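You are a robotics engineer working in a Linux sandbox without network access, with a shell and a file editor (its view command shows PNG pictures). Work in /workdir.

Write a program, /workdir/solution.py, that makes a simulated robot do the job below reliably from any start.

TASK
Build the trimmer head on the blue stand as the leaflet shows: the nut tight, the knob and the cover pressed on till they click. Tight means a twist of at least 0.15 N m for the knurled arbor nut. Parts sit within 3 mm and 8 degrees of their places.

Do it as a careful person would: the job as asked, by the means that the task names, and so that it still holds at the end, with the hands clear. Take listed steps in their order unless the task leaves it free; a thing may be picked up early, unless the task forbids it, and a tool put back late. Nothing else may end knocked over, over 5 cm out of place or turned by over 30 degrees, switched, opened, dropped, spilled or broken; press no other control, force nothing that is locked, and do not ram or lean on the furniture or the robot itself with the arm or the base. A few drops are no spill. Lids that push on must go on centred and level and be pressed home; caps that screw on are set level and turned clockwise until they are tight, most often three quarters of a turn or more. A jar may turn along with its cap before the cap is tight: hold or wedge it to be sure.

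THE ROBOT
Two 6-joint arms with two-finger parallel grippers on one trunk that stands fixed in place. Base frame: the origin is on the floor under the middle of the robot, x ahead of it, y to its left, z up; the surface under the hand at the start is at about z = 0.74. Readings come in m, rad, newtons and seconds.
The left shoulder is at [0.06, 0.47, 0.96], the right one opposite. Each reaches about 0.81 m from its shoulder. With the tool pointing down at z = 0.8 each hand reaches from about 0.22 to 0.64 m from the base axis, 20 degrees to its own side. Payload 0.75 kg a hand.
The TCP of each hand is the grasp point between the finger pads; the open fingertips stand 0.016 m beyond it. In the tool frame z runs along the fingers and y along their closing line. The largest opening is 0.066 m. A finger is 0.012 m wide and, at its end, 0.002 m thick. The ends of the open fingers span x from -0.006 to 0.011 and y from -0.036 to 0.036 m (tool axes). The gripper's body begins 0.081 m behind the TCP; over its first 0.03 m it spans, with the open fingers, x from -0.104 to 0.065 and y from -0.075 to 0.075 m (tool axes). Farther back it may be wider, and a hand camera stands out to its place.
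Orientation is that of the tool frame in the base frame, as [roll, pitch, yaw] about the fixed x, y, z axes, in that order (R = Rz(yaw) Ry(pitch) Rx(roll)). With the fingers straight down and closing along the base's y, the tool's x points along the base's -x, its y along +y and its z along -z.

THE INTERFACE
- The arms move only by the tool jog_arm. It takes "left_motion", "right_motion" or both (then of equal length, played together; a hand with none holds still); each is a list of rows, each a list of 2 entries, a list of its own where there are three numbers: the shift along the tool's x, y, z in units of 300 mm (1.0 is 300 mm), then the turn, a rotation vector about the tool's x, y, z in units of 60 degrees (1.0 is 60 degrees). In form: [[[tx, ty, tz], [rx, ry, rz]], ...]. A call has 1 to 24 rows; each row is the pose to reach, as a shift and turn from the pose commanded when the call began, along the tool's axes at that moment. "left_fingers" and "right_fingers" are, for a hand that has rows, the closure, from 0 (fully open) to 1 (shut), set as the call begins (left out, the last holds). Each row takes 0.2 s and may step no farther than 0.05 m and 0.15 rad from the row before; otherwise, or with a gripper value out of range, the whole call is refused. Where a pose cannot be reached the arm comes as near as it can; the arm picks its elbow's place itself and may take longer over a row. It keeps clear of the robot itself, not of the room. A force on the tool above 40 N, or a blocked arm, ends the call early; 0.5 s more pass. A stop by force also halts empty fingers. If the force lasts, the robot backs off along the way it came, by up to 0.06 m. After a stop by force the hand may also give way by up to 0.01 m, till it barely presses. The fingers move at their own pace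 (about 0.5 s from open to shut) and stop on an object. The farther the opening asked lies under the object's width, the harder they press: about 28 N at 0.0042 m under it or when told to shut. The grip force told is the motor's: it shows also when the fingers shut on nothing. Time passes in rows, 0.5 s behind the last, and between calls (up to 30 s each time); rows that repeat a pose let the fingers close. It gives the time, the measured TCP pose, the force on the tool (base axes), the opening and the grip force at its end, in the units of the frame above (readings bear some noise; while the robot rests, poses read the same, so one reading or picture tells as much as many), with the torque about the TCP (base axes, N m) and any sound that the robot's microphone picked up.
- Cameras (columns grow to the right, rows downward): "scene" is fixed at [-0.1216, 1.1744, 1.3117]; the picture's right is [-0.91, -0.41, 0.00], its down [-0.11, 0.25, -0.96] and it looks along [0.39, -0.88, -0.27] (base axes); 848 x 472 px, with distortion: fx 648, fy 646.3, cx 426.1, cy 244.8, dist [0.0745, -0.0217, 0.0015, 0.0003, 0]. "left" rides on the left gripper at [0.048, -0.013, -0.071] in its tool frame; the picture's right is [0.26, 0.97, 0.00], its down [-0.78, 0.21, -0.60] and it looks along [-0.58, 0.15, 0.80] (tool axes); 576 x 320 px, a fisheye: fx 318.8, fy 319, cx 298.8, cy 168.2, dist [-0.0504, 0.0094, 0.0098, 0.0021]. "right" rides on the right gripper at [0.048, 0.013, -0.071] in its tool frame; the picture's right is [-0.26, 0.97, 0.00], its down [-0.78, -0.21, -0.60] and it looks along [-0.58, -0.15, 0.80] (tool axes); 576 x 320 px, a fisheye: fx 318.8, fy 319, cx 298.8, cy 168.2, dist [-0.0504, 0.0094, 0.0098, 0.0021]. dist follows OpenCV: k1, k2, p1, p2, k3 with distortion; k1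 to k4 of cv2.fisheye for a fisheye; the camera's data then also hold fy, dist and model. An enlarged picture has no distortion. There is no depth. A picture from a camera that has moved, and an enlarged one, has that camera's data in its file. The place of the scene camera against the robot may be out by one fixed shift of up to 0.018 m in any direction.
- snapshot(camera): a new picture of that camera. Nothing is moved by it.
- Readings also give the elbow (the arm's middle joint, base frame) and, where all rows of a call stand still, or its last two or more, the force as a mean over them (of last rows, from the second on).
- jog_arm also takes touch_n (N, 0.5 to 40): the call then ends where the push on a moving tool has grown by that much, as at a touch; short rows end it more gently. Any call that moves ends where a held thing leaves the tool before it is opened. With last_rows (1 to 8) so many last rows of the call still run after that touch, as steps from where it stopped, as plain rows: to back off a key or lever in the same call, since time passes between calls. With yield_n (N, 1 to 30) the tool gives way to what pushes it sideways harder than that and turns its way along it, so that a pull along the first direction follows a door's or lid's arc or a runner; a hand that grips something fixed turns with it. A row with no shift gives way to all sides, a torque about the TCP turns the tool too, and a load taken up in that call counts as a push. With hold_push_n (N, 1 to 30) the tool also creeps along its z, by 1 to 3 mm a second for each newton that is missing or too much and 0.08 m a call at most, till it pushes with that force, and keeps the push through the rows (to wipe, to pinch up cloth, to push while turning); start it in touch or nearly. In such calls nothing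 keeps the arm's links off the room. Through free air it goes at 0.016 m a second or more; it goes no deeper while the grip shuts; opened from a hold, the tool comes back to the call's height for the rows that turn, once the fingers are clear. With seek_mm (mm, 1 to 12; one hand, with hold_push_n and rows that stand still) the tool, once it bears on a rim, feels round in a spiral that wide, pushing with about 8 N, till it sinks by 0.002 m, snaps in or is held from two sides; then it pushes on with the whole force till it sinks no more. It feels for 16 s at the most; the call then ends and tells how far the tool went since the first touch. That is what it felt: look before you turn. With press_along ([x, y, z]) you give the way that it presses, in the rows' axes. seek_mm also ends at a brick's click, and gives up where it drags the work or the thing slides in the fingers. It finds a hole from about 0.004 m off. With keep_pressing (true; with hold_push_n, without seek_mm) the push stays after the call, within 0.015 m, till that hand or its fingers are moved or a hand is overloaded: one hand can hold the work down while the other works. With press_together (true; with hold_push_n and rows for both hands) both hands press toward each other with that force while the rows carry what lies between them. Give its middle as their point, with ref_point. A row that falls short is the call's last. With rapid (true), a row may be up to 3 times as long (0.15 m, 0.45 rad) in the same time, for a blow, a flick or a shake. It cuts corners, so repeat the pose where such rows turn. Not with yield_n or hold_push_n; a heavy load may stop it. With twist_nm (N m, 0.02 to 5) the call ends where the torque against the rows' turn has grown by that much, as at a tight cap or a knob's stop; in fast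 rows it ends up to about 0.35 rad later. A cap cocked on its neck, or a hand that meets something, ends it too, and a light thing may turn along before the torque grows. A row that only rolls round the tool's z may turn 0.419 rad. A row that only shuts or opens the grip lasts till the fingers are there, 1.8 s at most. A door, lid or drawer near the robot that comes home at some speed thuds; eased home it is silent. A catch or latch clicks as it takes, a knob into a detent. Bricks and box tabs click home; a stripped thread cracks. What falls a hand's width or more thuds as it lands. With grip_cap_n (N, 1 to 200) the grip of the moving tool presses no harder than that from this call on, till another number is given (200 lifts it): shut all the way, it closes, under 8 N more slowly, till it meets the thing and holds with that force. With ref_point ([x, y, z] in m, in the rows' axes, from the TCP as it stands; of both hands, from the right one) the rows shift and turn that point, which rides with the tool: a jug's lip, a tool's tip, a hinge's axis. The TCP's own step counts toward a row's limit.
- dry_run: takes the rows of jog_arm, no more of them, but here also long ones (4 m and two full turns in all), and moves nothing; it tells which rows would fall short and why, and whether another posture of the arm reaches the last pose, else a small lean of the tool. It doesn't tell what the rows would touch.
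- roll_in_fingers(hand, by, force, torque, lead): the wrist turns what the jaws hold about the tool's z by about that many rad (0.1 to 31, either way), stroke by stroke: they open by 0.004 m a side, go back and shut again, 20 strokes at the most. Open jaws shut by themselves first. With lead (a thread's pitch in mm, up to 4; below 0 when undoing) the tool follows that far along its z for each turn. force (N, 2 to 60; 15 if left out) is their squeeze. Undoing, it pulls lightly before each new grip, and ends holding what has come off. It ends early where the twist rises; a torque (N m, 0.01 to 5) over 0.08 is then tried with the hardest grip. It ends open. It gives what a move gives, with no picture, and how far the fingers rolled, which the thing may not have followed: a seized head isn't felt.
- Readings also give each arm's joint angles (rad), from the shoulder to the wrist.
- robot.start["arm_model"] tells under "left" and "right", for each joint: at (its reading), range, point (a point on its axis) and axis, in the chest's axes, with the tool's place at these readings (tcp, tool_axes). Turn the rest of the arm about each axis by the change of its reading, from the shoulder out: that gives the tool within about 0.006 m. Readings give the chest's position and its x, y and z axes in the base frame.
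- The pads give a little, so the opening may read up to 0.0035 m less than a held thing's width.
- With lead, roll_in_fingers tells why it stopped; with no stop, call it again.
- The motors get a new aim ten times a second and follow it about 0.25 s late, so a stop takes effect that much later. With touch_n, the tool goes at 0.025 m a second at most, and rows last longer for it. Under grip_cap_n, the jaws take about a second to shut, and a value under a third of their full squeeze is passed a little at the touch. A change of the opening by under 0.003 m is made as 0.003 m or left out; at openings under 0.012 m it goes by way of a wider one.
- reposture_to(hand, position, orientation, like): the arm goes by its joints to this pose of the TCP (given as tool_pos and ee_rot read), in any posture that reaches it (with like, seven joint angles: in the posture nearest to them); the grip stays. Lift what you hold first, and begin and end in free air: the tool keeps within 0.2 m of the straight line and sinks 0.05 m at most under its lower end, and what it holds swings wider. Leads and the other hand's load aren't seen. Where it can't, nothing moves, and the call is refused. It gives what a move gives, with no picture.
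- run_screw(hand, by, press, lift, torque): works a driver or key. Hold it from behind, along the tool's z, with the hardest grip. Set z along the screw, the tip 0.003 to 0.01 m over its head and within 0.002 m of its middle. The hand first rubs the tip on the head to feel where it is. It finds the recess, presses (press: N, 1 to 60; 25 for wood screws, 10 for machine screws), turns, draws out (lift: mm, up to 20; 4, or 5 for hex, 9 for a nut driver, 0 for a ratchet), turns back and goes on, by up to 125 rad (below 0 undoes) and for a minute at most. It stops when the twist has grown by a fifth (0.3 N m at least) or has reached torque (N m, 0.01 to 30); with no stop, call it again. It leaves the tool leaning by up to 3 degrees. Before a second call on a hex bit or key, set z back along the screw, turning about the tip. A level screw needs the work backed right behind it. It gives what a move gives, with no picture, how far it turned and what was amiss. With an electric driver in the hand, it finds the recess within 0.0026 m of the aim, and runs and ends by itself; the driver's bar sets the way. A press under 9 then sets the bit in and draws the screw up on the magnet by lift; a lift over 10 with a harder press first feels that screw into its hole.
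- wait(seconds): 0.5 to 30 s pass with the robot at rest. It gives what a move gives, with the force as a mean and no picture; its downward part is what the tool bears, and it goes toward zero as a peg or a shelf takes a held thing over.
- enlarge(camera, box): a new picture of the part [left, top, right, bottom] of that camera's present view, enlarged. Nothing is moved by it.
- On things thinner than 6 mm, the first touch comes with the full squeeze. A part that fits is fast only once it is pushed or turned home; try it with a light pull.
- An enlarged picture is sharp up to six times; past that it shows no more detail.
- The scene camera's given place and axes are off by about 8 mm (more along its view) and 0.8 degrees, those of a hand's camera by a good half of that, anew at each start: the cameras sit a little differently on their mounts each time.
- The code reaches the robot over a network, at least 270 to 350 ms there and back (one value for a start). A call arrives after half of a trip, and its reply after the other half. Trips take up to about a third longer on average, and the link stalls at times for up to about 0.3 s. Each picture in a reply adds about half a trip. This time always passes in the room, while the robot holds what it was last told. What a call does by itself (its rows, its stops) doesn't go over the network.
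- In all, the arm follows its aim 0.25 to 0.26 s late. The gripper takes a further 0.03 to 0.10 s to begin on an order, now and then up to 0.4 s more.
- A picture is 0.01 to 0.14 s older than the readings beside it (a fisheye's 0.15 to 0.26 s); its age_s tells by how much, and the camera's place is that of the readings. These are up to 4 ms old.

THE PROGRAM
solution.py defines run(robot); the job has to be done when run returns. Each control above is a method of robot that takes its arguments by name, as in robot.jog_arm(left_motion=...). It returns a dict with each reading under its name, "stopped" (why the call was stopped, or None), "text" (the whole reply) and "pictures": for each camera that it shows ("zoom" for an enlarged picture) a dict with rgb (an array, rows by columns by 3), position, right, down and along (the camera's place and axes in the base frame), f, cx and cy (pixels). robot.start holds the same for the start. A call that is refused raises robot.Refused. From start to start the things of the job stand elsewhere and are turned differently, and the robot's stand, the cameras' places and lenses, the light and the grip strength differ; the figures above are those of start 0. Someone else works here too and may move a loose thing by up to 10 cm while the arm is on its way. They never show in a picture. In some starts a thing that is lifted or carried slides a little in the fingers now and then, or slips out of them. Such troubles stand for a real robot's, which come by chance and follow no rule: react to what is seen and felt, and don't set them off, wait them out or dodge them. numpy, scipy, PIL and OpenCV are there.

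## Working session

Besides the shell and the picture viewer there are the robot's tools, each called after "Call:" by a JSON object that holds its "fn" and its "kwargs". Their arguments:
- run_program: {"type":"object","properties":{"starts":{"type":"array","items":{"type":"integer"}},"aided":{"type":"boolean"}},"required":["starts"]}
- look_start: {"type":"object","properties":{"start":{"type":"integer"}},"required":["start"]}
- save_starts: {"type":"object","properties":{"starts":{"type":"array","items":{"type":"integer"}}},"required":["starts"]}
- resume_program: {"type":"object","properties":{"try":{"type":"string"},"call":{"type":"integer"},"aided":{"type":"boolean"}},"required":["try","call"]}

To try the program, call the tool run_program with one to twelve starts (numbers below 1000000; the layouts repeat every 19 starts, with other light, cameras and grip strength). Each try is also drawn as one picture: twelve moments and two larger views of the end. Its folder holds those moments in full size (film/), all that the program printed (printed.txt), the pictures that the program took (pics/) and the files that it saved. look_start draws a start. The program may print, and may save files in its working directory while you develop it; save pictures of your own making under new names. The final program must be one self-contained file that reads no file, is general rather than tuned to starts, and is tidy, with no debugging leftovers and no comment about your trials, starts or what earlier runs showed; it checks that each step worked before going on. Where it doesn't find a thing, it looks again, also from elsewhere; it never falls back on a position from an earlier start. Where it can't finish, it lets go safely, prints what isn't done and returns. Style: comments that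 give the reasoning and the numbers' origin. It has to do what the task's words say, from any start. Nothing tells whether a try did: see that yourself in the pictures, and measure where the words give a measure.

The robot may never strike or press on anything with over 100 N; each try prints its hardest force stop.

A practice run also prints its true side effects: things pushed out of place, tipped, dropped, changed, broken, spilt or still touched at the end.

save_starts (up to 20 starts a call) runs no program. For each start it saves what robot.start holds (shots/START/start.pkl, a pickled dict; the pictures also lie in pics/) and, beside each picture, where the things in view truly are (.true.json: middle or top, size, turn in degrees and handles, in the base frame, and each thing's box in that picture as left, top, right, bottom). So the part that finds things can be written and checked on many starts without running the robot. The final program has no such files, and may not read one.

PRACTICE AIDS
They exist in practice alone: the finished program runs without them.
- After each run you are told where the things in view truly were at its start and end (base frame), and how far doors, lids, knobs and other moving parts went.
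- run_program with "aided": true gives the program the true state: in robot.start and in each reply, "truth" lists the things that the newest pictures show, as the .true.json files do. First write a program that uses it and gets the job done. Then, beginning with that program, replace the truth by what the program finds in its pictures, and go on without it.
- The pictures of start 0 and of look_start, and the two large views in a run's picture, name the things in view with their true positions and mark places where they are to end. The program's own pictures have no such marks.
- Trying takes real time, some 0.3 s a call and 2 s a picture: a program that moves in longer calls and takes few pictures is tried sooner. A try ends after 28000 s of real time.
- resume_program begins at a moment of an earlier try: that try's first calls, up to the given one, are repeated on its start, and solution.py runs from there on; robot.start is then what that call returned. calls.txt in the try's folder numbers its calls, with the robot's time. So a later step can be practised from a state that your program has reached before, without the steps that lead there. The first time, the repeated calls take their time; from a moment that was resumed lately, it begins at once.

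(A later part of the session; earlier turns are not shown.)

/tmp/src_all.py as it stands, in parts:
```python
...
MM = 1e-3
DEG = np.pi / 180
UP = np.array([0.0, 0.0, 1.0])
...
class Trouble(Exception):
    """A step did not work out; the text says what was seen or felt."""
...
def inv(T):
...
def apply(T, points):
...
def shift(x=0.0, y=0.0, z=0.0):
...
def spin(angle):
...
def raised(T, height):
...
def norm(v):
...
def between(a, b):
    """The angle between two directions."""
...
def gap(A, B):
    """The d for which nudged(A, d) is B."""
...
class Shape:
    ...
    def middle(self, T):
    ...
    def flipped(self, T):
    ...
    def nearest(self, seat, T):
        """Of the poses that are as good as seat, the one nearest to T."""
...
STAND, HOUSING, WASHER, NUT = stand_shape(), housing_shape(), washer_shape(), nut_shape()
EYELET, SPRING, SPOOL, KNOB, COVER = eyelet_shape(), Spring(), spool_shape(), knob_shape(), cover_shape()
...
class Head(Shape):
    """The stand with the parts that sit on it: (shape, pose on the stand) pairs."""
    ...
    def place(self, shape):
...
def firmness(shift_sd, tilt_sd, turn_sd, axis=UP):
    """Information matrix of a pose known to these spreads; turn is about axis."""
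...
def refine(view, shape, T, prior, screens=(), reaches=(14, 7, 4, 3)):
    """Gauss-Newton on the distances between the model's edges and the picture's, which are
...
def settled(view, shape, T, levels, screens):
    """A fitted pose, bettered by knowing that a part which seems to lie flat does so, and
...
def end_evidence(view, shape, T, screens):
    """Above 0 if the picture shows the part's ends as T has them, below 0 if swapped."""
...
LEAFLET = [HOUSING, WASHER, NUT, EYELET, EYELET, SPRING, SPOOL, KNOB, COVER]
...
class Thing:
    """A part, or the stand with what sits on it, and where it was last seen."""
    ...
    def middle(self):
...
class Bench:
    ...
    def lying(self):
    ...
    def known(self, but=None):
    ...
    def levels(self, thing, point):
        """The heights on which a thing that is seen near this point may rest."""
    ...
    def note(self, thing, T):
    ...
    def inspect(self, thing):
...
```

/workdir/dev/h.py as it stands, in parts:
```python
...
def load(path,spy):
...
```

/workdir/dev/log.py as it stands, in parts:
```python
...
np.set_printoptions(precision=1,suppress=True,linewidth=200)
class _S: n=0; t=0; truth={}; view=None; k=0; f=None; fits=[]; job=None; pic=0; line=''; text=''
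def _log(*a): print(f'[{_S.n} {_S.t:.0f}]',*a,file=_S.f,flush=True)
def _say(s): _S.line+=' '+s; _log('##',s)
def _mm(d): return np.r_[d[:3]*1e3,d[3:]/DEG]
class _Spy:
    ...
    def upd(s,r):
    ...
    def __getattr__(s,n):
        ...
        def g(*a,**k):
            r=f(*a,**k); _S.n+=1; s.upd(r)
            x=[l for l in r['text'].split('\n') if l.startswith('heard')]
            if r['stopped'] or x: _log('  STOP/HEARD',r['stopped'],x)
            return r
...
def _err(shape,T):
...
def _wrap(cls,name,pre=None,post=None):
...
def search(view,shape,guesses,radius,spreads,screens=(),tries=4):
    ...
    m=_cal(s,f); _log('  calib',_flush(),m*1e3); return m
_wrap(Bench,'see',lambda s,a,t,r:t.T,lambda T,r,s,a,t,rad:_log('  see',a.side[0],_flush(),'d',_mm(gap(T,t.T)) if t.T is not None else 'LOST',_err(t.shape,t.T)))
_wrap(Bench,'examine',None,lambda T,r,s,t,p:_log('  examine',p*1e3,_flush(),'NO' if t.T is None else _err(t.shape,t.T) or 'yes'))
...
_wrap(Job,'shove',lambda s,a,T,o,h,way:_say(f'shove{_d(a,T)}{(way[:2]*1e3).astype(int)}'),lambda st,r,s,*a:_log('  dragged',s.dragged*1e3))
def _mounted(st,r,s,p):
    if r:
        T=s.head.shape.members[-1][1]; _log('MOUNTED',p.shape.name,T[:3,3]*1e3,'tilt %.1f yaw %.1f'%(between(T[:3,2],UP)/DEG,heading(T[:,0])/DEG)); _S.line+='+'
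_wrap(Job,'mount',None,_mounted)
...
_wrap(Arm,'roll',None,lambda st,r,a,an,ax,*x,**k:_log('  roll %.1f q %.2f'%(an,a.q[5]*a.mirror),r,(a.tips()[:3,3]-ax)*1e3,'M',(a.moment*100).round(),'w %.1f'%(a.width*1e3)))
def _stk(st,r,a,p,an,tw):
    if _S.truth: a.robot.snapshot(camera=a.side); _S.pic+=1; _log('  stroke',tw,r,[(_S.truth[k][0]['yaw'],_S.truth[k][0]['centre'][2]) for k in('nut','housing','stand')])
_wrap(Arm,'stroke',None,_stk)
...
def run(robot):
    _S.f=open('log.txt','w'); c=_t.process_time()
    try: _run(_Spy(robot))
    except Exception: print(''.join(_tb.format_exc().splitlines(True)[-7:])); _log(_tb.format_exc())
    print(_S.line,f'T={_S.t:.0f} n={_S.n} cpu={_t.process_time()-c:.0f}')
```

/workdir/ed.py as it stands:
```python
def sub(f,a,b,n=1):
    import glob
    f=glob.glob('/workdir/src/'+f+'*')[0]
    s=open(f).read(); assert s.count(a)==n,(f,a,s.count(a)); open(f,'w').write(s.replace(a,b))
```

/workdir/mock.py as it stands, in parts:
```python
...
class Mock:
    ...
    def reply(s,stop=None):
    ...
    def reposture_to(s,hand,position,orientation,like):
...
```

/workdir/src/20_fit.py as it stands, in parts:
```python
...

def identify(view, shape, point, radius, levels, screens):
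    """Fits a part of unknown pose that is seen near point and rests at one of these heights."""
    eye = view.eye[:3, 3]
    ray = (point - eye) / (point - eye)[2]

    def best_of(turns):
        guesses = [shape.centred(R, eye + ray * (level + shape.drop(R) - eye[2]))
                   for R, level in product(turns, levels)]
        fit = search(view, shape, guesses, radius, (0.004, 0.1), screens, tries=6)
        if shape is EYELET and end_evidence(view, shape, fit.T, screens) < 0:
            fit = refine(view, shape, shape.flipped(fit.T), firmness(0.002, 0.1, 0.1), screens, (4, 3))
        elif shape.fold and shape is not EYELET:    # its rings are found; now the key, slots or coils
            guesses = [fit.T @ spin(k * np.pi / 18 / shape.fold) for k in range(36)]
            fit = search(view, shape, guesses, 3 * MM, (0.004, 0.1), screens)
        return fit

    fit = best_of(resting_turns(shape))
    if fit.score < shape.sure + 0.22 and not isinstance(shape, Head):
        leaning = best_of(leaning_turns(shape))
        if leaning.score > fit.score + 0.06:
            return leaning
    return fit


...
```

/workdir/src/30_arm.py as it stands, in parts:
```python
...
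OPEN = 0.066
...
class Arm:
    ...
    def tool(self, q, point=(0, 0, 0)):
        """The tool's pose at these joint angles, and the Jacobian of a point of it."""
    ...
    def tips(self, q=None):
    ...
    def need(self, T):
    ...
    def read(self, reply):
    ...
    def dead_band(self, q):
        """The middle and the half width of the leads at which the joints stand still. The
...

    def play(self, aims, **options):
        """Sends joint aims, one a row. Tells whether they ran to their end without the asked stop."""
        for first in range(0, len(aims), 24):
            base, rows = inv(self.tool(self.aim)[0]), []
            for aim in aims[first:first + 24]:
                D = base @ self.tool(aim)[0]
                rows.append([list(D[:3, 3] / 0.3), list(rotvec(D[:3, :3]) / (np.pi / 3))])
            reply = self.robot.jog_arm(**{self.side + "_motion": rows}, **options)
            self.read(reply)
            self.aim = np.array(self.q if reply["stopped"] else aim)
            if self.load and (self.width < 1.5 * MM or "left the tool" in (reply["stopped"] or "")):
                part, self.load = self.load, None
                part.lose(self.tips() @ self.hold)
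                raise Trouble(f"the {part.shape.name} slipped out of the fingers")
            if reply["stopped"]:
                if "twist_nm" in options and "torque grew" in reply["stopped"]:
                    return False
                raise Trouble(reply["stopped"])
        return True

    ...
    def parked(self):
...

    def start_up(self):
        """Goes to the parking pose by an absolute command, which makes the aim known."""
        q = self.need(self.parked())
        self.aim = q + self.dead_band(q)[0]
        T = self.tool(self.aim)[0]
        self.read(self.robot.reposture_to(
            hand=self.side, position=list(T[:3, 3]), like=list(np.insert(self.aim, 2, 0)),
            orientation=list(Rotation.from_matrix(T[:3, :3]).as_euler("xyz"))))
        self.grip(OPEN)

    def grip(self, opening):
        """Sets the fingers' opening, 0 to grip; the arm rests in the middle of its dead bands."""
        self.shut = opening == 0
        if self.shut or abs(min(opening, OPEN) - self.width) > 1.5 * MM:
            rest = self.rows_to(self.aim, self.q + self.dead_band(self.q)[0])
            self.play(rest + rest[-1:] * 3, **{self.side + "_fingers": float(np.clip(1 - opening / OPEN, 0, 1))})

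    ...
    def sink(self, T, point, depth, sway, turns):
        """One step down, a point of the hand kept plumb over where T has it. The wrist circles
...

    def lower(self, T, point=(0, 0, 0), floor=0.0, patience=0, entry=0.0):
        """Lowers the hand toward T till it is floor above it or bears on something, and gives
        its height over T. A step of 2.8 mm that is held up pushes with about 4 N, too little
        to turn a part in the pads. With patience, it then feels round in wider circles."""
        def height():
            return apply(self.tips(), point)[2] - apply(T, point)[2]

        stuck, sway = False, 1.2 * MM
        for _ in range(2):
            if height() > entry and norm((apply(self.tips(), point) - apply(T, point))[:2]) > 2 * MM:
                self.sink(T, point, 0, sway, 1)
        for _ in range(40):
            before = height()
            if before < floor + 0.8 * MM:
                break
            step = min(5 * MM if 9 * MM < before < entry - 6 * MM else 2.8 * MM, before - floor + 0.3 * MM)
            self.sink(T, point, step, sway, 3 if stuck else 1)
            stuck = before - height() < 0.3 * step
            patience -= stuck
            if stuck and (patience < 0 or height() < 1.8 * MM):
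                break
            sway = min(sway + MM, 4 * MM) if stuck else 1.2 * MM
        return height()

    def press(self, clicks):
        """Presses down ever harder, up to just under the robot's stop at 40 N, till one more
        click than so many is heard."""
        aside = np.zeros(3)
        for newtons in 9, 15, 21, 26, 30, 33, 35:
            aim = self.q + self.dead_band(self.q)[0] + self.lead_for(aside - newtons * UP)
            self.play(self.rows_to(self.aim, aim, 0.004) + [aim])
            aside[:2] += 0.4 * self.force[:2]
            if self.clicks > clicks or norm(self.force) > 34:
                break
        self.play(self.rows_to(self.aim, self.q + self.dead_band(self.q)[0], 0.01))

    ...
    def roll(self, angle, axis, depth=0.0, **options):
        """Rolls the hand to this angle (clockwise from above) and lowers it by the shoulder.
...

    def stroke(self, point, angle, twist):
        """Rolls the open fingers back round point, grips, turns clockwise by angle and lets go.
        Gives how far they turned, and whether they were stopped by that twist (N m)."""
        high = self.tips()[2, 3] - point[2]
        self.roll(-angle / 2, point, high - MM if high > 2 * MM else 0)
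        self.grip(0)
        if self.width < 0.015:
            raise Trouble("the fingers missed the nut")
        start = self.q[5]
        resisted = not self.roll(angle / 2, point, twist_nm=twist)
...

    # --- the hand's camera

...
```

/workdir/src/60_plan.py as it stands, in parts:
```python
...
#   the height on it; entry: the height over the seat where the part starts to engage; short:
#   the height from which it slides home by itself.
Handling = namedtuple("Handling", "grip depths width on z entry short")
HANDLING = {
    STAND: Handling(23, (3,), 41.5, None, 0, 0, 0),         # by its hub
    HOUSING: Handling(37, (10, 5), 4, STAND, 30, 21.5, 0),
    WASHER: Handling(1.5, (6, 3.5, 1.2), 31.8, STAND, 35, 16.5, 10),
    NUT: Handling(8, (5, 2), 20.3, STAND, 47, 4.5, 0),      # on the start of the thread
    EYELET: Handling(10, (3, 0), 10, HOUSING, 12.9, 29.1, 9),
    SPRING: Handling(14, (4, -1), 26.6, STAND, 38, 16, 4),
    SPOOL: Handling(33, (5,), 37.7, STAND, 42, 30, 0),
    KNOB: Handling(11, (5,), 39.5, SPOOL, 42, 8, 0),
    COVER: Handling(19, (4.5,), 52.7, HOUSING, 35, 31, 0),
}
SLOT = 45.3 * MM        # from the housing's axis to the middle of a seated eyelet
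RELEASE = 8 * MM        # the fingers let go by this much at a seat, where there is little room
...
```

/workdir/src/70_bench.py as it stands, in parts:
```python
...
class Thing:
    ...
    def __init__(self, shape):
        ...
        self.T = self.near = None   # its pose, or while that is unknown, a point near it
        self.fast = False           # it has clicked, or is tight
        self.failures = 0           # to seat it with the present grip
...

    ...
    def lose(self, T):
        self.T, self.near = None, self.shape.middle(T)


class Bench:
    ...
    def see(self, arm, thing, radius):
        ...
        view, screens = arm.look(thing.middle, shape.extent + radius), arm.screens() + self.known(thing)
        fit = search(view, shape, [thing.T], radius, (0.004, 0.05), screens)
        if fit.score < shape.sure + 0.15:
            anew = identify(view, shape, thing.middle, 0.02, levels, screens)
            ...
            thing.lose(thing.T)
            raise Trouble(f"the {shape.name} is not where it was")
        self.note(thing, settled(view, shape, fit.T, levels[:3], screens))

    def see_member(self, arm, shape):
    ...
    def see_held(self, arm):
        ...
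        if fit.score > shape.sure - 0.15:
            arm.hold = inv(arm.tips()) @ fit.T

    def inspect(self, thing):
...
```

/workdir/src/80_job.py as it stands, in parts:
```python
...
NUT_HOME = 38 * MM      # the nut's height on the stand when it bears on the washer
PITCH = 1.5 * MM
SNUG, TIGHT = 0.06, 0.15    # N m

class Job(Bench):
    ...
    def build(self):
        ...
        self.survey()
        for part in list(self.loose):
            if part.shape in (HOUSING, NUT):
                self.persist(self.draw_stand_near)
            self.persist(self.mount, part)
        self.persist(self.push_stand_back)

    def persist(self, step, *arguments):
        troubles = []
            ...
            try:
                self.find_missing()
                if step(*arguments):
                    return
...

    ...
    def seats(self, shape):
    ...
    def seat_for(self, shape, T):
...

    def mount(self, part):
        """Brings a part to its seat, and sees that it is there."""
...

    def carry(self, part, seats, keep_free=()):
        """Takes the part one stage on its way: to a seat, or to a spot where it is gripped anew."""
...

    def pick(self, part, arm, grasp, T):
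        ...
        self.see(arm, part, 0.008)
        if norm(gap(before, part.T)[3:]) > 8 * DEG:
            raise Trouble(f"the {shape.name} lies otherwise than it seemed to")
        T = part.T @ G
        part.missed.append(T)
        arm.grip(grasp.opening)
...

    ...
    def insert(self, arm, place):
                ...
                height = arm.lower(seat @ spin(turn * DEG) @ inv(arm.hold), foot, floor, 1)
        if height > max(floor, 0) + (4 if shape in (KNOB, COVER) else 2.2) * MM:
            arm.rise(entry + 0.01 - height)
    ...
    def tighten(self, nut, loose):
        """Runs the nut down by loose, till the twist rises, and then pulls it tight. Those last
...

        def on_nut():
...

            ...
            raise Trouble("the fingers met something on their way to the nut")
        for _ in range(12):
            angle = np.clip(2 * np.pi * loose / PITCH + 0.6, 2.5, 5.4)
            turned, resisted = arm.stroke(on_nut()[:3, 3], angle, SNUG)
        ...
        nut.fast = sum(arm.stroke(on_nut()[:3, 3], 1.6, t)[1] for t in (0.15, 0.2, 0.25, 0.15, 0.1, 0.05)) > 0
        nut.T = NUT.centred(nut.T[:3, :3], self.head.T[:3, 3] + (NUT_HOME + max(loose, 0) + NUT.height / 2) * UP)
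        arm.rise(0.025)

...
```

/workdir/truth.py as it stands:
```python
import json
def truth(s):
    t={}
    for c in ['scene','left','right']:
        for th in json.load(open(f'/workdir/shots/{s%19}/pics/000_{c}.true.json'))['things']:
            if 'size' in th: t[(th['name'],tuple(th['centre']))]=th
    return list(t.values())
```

View /workdir/v/a.png

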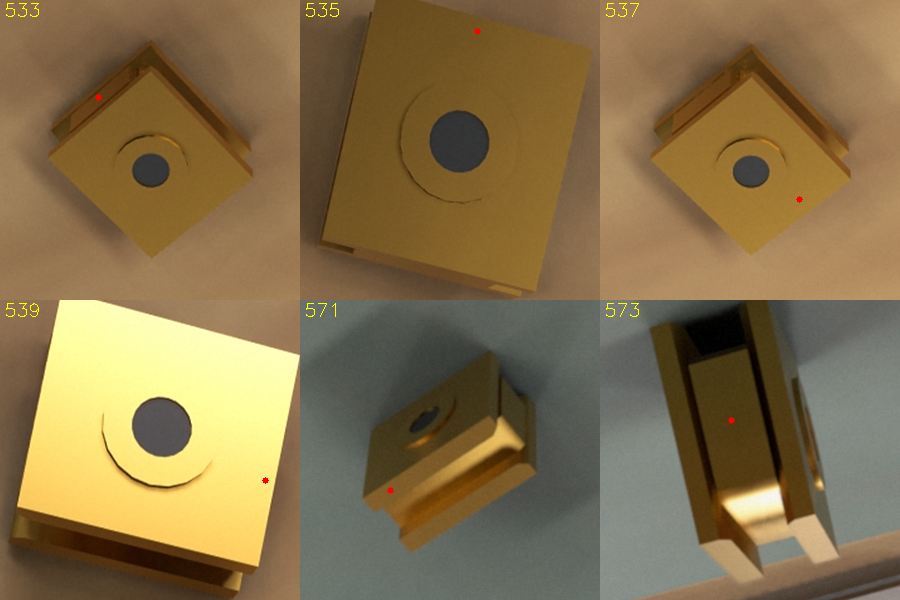

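```bash
cd /workdir && cp -r src src_ctx5 && cat > /tmp/e.py <<'E'
from ed import sub
import re
# --- arm
s=open('/workdir/src/30_arm.py').read()
a=s.index('    def lower(self'); b=s.index('    def press(self')
s=s[:a]+'''    def lower(self, T, point=(0, 0, 0), floor=0.0, patience=0, entry=0.0):
        """Lowers the hand toward T till it is floor above it or bears on something, and gives
        its height over T. A step of 2.8 mm that is held up pushes with about 4 N, too little
        to turn a part in the pads. With patience, it then feels round in wider circles."""
        def off():
            return apply(self.tips(), point) - apply(T, point)

        lag = np.zeros(3)       # by how much the steps tend to miss
        stalls, extra, sway, feeling = 0, 0.0, 1.2 * MM, False
        for _ in range(2):
            if off()[2] > entry and norm(off()[:2]) > 2 * MM:
                self.sink(T, point, 0, sway, 1)
        for _ in range(50):
            height = off()[2]
            if height < floor + 0.8 * MM:
                break
            step = min(5 * MM if 9 * MM < height < entry - 6 * MM else 2.8 * MM, height - floor + 0.3 * MM)
            self.sink(shift(*-lag[:2]) @ T, point, step + lag[2] + extra, sway, 3 if feeling else 1)
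            miss, engaged = off() - (height - step) * UP, patience > 0 and off()[2] < entry + 2 * MM
            slow = miss[2] > 0.7 * step
            if slow:
                # Friction alone reads up to 3.5 N. Under that, a joint may merely have stuck.
                bears = self.force[2] > 3.7 or extra > 2 * MM
                stalls, extra = stalls + bears, extra + 1.5 * MM * (not bears)
                if stalls > patience or off()[2] < 1.8 * MM:
                    break
            else:
                stalls, extra = 0, 0.0
                lag = np.clip(lag + 0.35 * miss * (not engaged), [-3 * MM, -3 * MM, -MM], 3 * MM)
            feeling = slow and engaged
            sway = min(sway + MM, 4 * MM) if feeling else min(sway, 2.2 * MM)
        return off()[2]

'''+s[b:]
a=s.index('    def start_up(self'); b=s.index('    def grip(self')
s=s[:a]+'''    def start_up(self):
        self.anchor(self.need(self.parked()))
        self.grip(OPEN)

'''+s[b:]
a=s.index('    def stroke(self'); b=s.index("    # --- the hand's camera")
s=s[:a]+'''    def stroke(self, point, angle, **options):
        """Rolls the open fingers back round point, grips, turns clockwise by angle and lets go.
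        Gives how far they turned, and whether the asked twist stopped them."""
        high = self.tips()[2, 3] - point[2]
        self.roll(-angle / 2, point, high - np.sign(high) * MM if abs(high) > 2 * MM else 0)
        self.grip(0)
        if self.width < 0.015:
            raise Trouble("the fingers missed the nut")
        start = self.q[5]
        resisted = not self.roll(angle / 2, point, **options)
        self.grip(0.028)
        return abs(self.q[5] - start), resisted

'''+s[b:]
open('/workdir/src/30_arm.py','w').write(s)
sub('30','''    def play(self, aims''','''    def anchor(self, q):
        """Brings the arm to rest at q by an absolute command, which makes the aim known."""
        aim = q + self.dead_band(q)[0]
        T = self.tool(aim)[0]
        self.read(self.robot.reposture_to(
            hand=self.side, position=list(T[:3, 3]), like=list(np.insert(aim, 2, 0)),
            orientation=list(Rotation.from_matrix(T[:3, :3]).as_euler("xyz"))))
        self.aim = aim

    def play(self, aims''')
sub('30','''            self.aim = np.array(self.q if reply["stopped"] else aim)
''','''            self.aim = np.array(aim)
            if reply["stopped"]:    # the aim is then a pose that the arm passed on its way
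                self.aim = self.q
                with suppress(self.robot.Refused):
                    self.anchor(self.q)
''')
# --- fit
sub('20','''        if shape is EYELET and end_evidence(view, shape, fit.T, screens) < 0:
            fit = refine(view, shape, shape.flipped(fit.T), firmness(0.002, 0.1, 0.1), screens, (4, 3))
        elif shape.fold and shape is not EYELET:    # its rings are found; now the key, slots or coils
            guesses = [fit.T @ spin(k * np.pi / 18 / shape.fold) for k in range(36)]
            fit = search(view, shape, guesses, 3 * MM, (0.004, 0.1), screens)
        return fit
''','''        if shape is EYELET and end_evidence(view, shape, fit.T, screens) < 0:
            fit = refine(view, shape, shape.flipped(fit.T), firmness(0.002, 0.1, 0.1), screens, (4, 3))
        return best_turned(view, shape, fit, screens)
''')
sub('20','''def identify(''','''def best_turned(view, shape, fit, screens):
    """Rings fit at any turn; this finds the one at which the key, slots or coils fit too."""
    if shape is EYELET or not shape.fold:
        return fit
    guesses = [fit.T @ spin(k * np.pi / 18 / shape.fold) for k in range(36)]
    turned = search(view, shape, guesses, 3 * MM, (0.004, 0.05), screens)
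    return turned if turned.score > fit.score + 0.01 else fit


def identify(''')
# --- bench
sub('70','''        self.fast = False ''','''        self.ends = 0.0             # the evidence so far that an eyelet's ends are as T has them
        self.fast = False ''')
sub('70','''        self.T, self.near = None, self.shape.middle(T)
''','''        self.T, self.near, self.ends = None, self.shape.middle(T), 0.0

    def told_apart(self, T, before, view, screens):
        """Of the poses that look like T, the one that agrees with the pose before. An eyelet's
        ends differ only by small chamfers, so all views of it are heard on which is which."""
        shape = self.shape
        if shape is EYELET:
            T = shape.flipped(T) if T[:3, 2] @ before[:3, 2] < 0 else T
            tumbled = between(T[:3, 2], before[:3, 2]) > 40 * DEG
            self.ends = 0.8 * self.ends * (not tumbled) + end_evidence(view, shape, T, screens)
            if self.ends < 0:
                T, self.ends = shape.flipped(T), -self.ends
        return T if shape.round else shape.nearest(T, before)
''')
sub('70','''        fit = search(view, shape, [thing.T], radius, (0.004, 0.05), screens)
        if fit.score < shape.sure + 0.15:''','''        fit = best_turned(view, shape, search(view, shape, [thing.T], radius, (0.004, 0.05), screens), screens)
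        if fit.score < shape.sure + 0.15:''')
sub('70','''            raise Trouble(f"the {shape.name} is not where it was")
        self.note(thing, settled(view, shape, fit.T, levels[:3], screens))''','''            raise Trouble(f"the {shape.name} is not where it was")
        T = thing.told_apart(fit.T, thing.T, view, screens)
        self.note(thing, settled(view, shape, T, levels[:3], screens))''')
sub('70','''            arm.hold = inv(arm.tips()) @ fit.T
''','''            arm.hold = inv(arm.tips()) @ arm.load.told_apart(fit.T, T, view, screens)
''')
# --- plan
sub('60','''#   the height from which it slides home by itself.
Handling = namedtuple("Handling", "grip depths width on z entry short")''','''#   the height from which it may be let slide home; guided: the same if it is held up.
Handling = namedtuple("Handling", "grip depths width on z entry short guided")''')
s=open('/workdir/src/60_plan.py').read()
a=s.index('HANDLING = {'); b=s.index('SLOT = ')
s=s[:a]+'''HANDLING = {
    STAND: Handling(23, (3,), 41.5, None, 0, 0, 0, 0),          # by its hub
    HOUSING: Handling(37, (10, 5), 4, STAND, 30, 21.5, 0, 2.2),
    WASHER: Handling(1.5, (6, 3.5, 1.2), 31.8, STAND, 35, 16.5, 10, 10),
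    NUT: Handling(8, (5, 2), 20.3, STAND, 47, 4.5, 0, 2.2),     # on the start of the thread
    EYELET: Handling(10, (3, 0), 10, HOUSING, 12.9, 29.1, 9, 12),
    SPRING: Handling(14, (4, -1), 26.6, STAND, 38, 16, 4, 10),
    SPOOL: Handling(33, (5,), 37.7, STAND, 42, 30, 0, 18),
    KNOB: Handling(11, (5,), 39.5, SPOOL, 42, 8, 0, 4),
    COVER: Handling(19, (4.5,), 52.7, HOUSING, 35, 31, 0, 4),
}
'''+s[b:]
open('/workdir/src/60_plan.py','w').write(s)
# --- job
s=open('/workdir/src/80_job.py').read()
a=s.index('    def mount(self'); b=s.index('    def carry(self')
s=s[:a]+'''    def mount(self):
        """Brings the leaflet's next part to its seat, and sees that it is there."""
        part, shape = self.loose[0], self.loose[0].shape
        for later in self.loose[1:]:
            if later not in self.lying() or norm((later.middle - self.head.middle)[:2]) < HOUSING.radius:
                self.carry(later, [])
                return False
        if not self.holder:
            self.inspect(part)
            seat = self.seat_for(shape, part.T)
            if shape is NUT:
                seat = raised(seat, NUT_HOME - HANDLING[NUT].z * MM)
            *aside, high = part.middle - shape.middle(seat)
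            # The fits leave under 2 mm of play; the rest is for the error of seeing.
            in_line = norm(aside) < 3.5 * MM and norm(gap(seat, part.T)[3:]) < 7 * DEG
            if in_line and abs(high) < 2.8 * MM and (part.fast or shape not in (NUT, KNOB, COVER)):
                self.loose.remove(part)
                sits = seat if shape in (WASHER, NUT) else part.T
                self.head.shape = Head(self.head.shape.members + [(shape, inv(self.head.T) @ sits)])
                return True
            if in_line and shape is NUT and high < 12 * MM:
                self.tighten(part, min(high, 9 * MM))
                return False
            if in_line and shape is SPOOL and high < 0:
                self.doubt(SPRING)      # without it the spool sits 5 mm lower
                return False
        self.carry(part, self.seats(shape))
        return False

    def doubt(self, shape):
        """Counts a part that was mounted as loose again, so that it is looked at anew."""
        part, head = Thing(shape), self.head.shape
        part.T = self.head.T @ head.place(shape)
        self.head.shape = Head([member for member in head.members if member[0] is not shape])
        self.loose.insert(0, part)

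'''+s[b:]
a=s.index('        for _ in range(12):\n            angle = np.clip'); b=s.index('        nut.T = NUT.centred')
s=s[:a]+'''        stops = 0
        # The thread may take some turns late, so this goes on past the reckoned number of turns.
        while stops < 2 and loose > -4 * PITCH:
            angle = 1.6 if stops else np.clip(2 * np.pi * loose / PITCH + 0.6, 2.8, 5.4)
            turned, resisted = arm.stroke(on_nut()[:3, 3], angle, twist_nm=TIGHT)
            loose, stops = loose - max(turned, 1) * PITCH / (2 * np.pi), (stops + 1) * resisted
        # After such a stop the hand swings back and loosens the nut, so the last stroke has none.
        arm.stroke(on_nut()[:3, 3], 1.2)
        nut.fast = stops == 2
'''+s[b:]
open('/workdir/src/80_job.py','w').write(s)
sub('80','SNUG, TIGHT = 0.06, 0.15    # N m','TIGHT = 0.15            # N m, from the task')
sub('80','''        for part in list(self.loose):
            if part.shape in (HOUSING, NUT):
                self.persist(self.draw_stand_near)
            self.persist(self.mount, part)
        self.persist(self.push_stand_back)

    def persist(self, step, *arguments):''','''        for _ in range(len(LEAFLET) + 3):
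            if not self.loose:
                return self.persist(self.push_stand_back)
            if self.loose[0].shape in (HOUSING, NUT):
                self.persist(self.draw_stand_near)
            self.persist(self.mount)
        raise Trouble("parts that were mounted keep coming off")

    def persist(self, step):''')
sub('80','if step(*arguments):','if step():')
sub('80','''        if norm(gap(before, part.T)[3:]) > 8 * DEG:
            raise Trouble(f"the {shape.name} lies otherwise than it seemed to")
        T = part.T @ G
''','''        now = shape.nearest(part.T, before)
        if norm(gap(before, now)[3:]) > 8 * DEG:
            raise Trouble(f"the {shape.name} lies otherwise than it seemed to")
        T = now @ G
''')
sub('80','''        if height > max(floor, 0) + (4 if shape in (KNOB, COVER) else 2.2) * MM:''','''        if height > max(floor + 2.2 * MM, HANDLING[shape].guided * MM):''')
E
PYTHONPATH=. python3 /tmp/e.py && python3 - <<'E'
s=open('/workdir/dev/log.py').read()
s=s.replace("""            r=f(*a,**k); _S.n+=1; s.upd(r)
""","""            if _S.t>CAP: raise RuntimeError('time cap')
            r=f(*a,**k); _S.n+=1; s.upd(r)
""").replace("class _S:","CAP=2300\nclass _S:")
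s=s.replace("""def _mounted(st,r,s,p):
    if r:
        T=s.head.shape.members[-1][1]; _log('MOUNTED',p.shape.name,""","""def _mounted(st,r,s):
    if r:
        sh,T=s.head.shape.members[-1]; _log('MOUNTED',sh.name,""")
s=s.replace("def _stk(st,r,a,p,an,tw):","def _stk(st,r,a,p,an,**tw):").replace("_log('  stroke',tw,r,[(_S.truth[k][0]['yaw'],_S.truth[k][0]['centre'][2]) for k in('nut','housing','stand')])","_log('  stroke',r and r[1],_S.truth['nut'][0]['yaw'],_S.truth['nut'][0]['centre'][2])")
s=s.replace("_V=[0]","_wrap(Arm,'anchor',lambda a,q:(a.tips(),_S.t),lambda st,r,a,q:_log('  anchor',_mm(gap(st[0],a.tips())),'%.1f s'%(_S.t-st[1])))\n_wrap(Job,'doubt',lambda s,sh:_say('DOUBT'))\n_V=[0]")
s=s.replace("else 'LOST',_err(t.shape,t.T))","else 'LOST',_err(t.shape,t.T),'ends %.0f'%t.ends if t.ends else '')")
s=s.replace("print(''.join(_tb.format_exc().splitlines(True)[-7:]))","print(''.join(_tb.format_exc().splitlines(True)[-7 if _S.t<CAP else -1:]))")
open('/workdir/dev/log.py','w').write(s)
E
grep -n "mount\|persist" mock.py; ./build.sh dev/log.py; cat mock.py | head -70
```

```text
import dv,sys,pickle,time,traceback
G=dv.load_src(); globals().update({k:v for k,v in G.items() if not k.startswith('__')})
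from truth import truth
np.set_printoptions(precision=3,suppress=True,linewidth=200)
class Mock:
    class Refused(Exception): pass
    def __init__(s,n):
        s.start=pickle.load(open(f'shots/{n%19}/start.pkl','rb')); s.A={k:Arm(s,k) for k in('left','right')}; s.t=0; s.calls=0; s.w={'left':OPEN,'right':OPEN}; s.closew=.02
    def reply(s,stop=None):
        r=dict(text='',stopped=stop); s.calls+=1
        for k,a in s.A.items():
            T=a.tool(a.q)[0]; r.update({k+'_tool_pos':T[:3,3],k+'_ee_rot':Rotation.from_matrix(T[:3,:3]).as_euler('xyz'),k+'_joint angles':np.insert(a.q,2,0),k+'_contact_force':[0,0,0],k+'_moment':[0,0,0],k+'_gripper_width':s.w[k]})
        return r
    def to(s,a,T):
        q,st=a.solve(T[None]); q=q[0]
        if st[0]>.6055 or (q<a.limits[:,0]).any() or (q>a.limits[:,1]).any(): print('UNREACH',q,st)
        a.aim=q; m,h=a.dead_band(q); a.q=np.clip(a.q,q-m-h,q-m+h)
    def reposture_to(s,hand,position,orientation,like):
        s.to(s.A[hand],pose(Rotation.from_euler('xyz',orientation).as_matrix(),position)); return s.reply()
    def jog_arm(s,**k):
        side='left' if 'left_motion' in k else 'right'; a=s.A[side]; B=P=a.tool(a.aim)[0]; f=3 if k.get('rapid') else 1
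        assert 1<=len(k[side+'_motion'])<=24
        for t,r in k[side+'_motion']:
            T=B@pose(rot(np.array(r)*np.pi/3),np.array(t)*.3); d=gap(P,T); P=T
            if norm(d[:3])>.05*f or norm(d[3:])>.15*f: print('ROW',d)
            q0=a.aim; s.to(a,T); s.t+=.2
            if np.abs(a.aim-q0)[:5].max()>.35: print('JUMP',q0,a.aim)
        s.t+=.9
        if side+'_fingers' in k: c=k[side+'_fingers']; s.w[side]=OPEN*(1-c) if c<1 else s.closew
        if 'twist_nm' in k and len(k[side+'_motion'])<8: a.aim=a.q.copy(); return s.reply('twist')
        return s.reply()
class J(Job):
    def get_bearings(s):
        free=[s.head]+s.loose
        for t in truth(s.n):
            n=t['name'].split()[-1]; c=np.array(t['centre'])
            if n=='board': s.boards.append((slab('board',222,182,9),shift(c[0],c[1],TABLE)@spin(t['yaw']*DEG)))
            for th in free:
                if th.shape.name==n and th.T is None:
                    R=rot(UP*t['yaw']*DEG)@((ON_Y if n=='eyelet' and np.ptp(t['foot_top_z'])>.015 else ON_X)[s.n>18] if t['tilt']>60 else np.eye(3))
                    if t['tilt']>60: R=pickle.load(open('lying.pkl','rb'))[s.n%19]
                    z=t['foot_top_z'][0]; z=TABLE if z<.7415 and not 3<t['tilt']<60 else .757 if n=='washer' else BOARD_TOP
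                    s.note(th,th.shape.centred(R,np.r_[c[:2],z+th.shape.drop(R)])); break
        s.outline=np.vstack([s.outline]+[apply(T,sh.skin[::41]) for sh,T in s.boards])
    def survey(s): pass
    def see(s,*a): pass
    def see_held(s,*a): pass
    def see_member(s,*a): pass
    def d(s,arm,T): q,st,_=arm.postures(T[None]); return f'{arm.side[0]}{between(-T[:3,2],UP)/DEG:.0f}°{st[0]*100:.0f}'
    def pick(s,part,arm,grasp,T):
        print(f' {part.shape.name[:3]}:{s.d(arm,T)}'+('n' if grasp.opening-grasp.width<.01 else '')+({.018:'F',.02:'E'}.get(round(grasp.width,4),'')),end=''); arm.robot.closew=grasp.width-.001; Job.pick(s,part,arm,grasp,T)
    def insert(s,arm,place): print('>'+s.d(arm,place@inv(arm.hold))[1:],end=''); Job.insert(s,arm,place)
    def set_down(s,arm,place):
        print('_'+s.d(arm,place@inv(arm.hold))[1:],end=''); p=arm.load; Job.set_down(s,arm,place); p.T=place
    def tighten(s,nut,loose): s.arms[0].robot.closew=.019; Job.tighten(s,nut,loose)
    def shove(s,arm,T,o,h,way): print(f' [shove {s.d(arm,T)} {way[:2]}]',end=''); Job.shove(s,arm,T,o,h,way)
def press(a,c): a.clicks+=1
Arm.press=press
def tinit(s,m): Exception.__init__(s,m); print(f' !{m[:40]}!',end='')
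Trouble.__init__=tinit
if __name__=='__main__':
  for n in map(int,sys.argv[1:]):
    r=Mock(n); j=J(r); j.n=n; t=time.time(); print(n,end=':')
    try: j.build(); j.park()
    except Trouble as e: pass
    print(f'  T={r.t:.0f} calls={r.calls} cpu={time.time()-t:.0f}',flush=True)
```

```bash
cd /workdir && sed -i "s/return s.reply('twist')/return s.reply('torque grew')/" mock.py && python3 mock.py 9 5 2>&1 | tail -5 | cut -c1-400
```

```text
9: hou:l40°58>40°55 was:l0°48_0°52 was:r0°52>0°43 nut:r20°57>20°50 !it does not come right!  T=2497 calls=1119 cpu=17
5: eye:l0°52F_0°51 [shove l30°57 [-0.15 -0.01]] hou:l0°48>0°54 was:l10°33>10°52 nut:l10°44>10°52 !it does not come right!  T=2683 calls=1207 cpu=18
```

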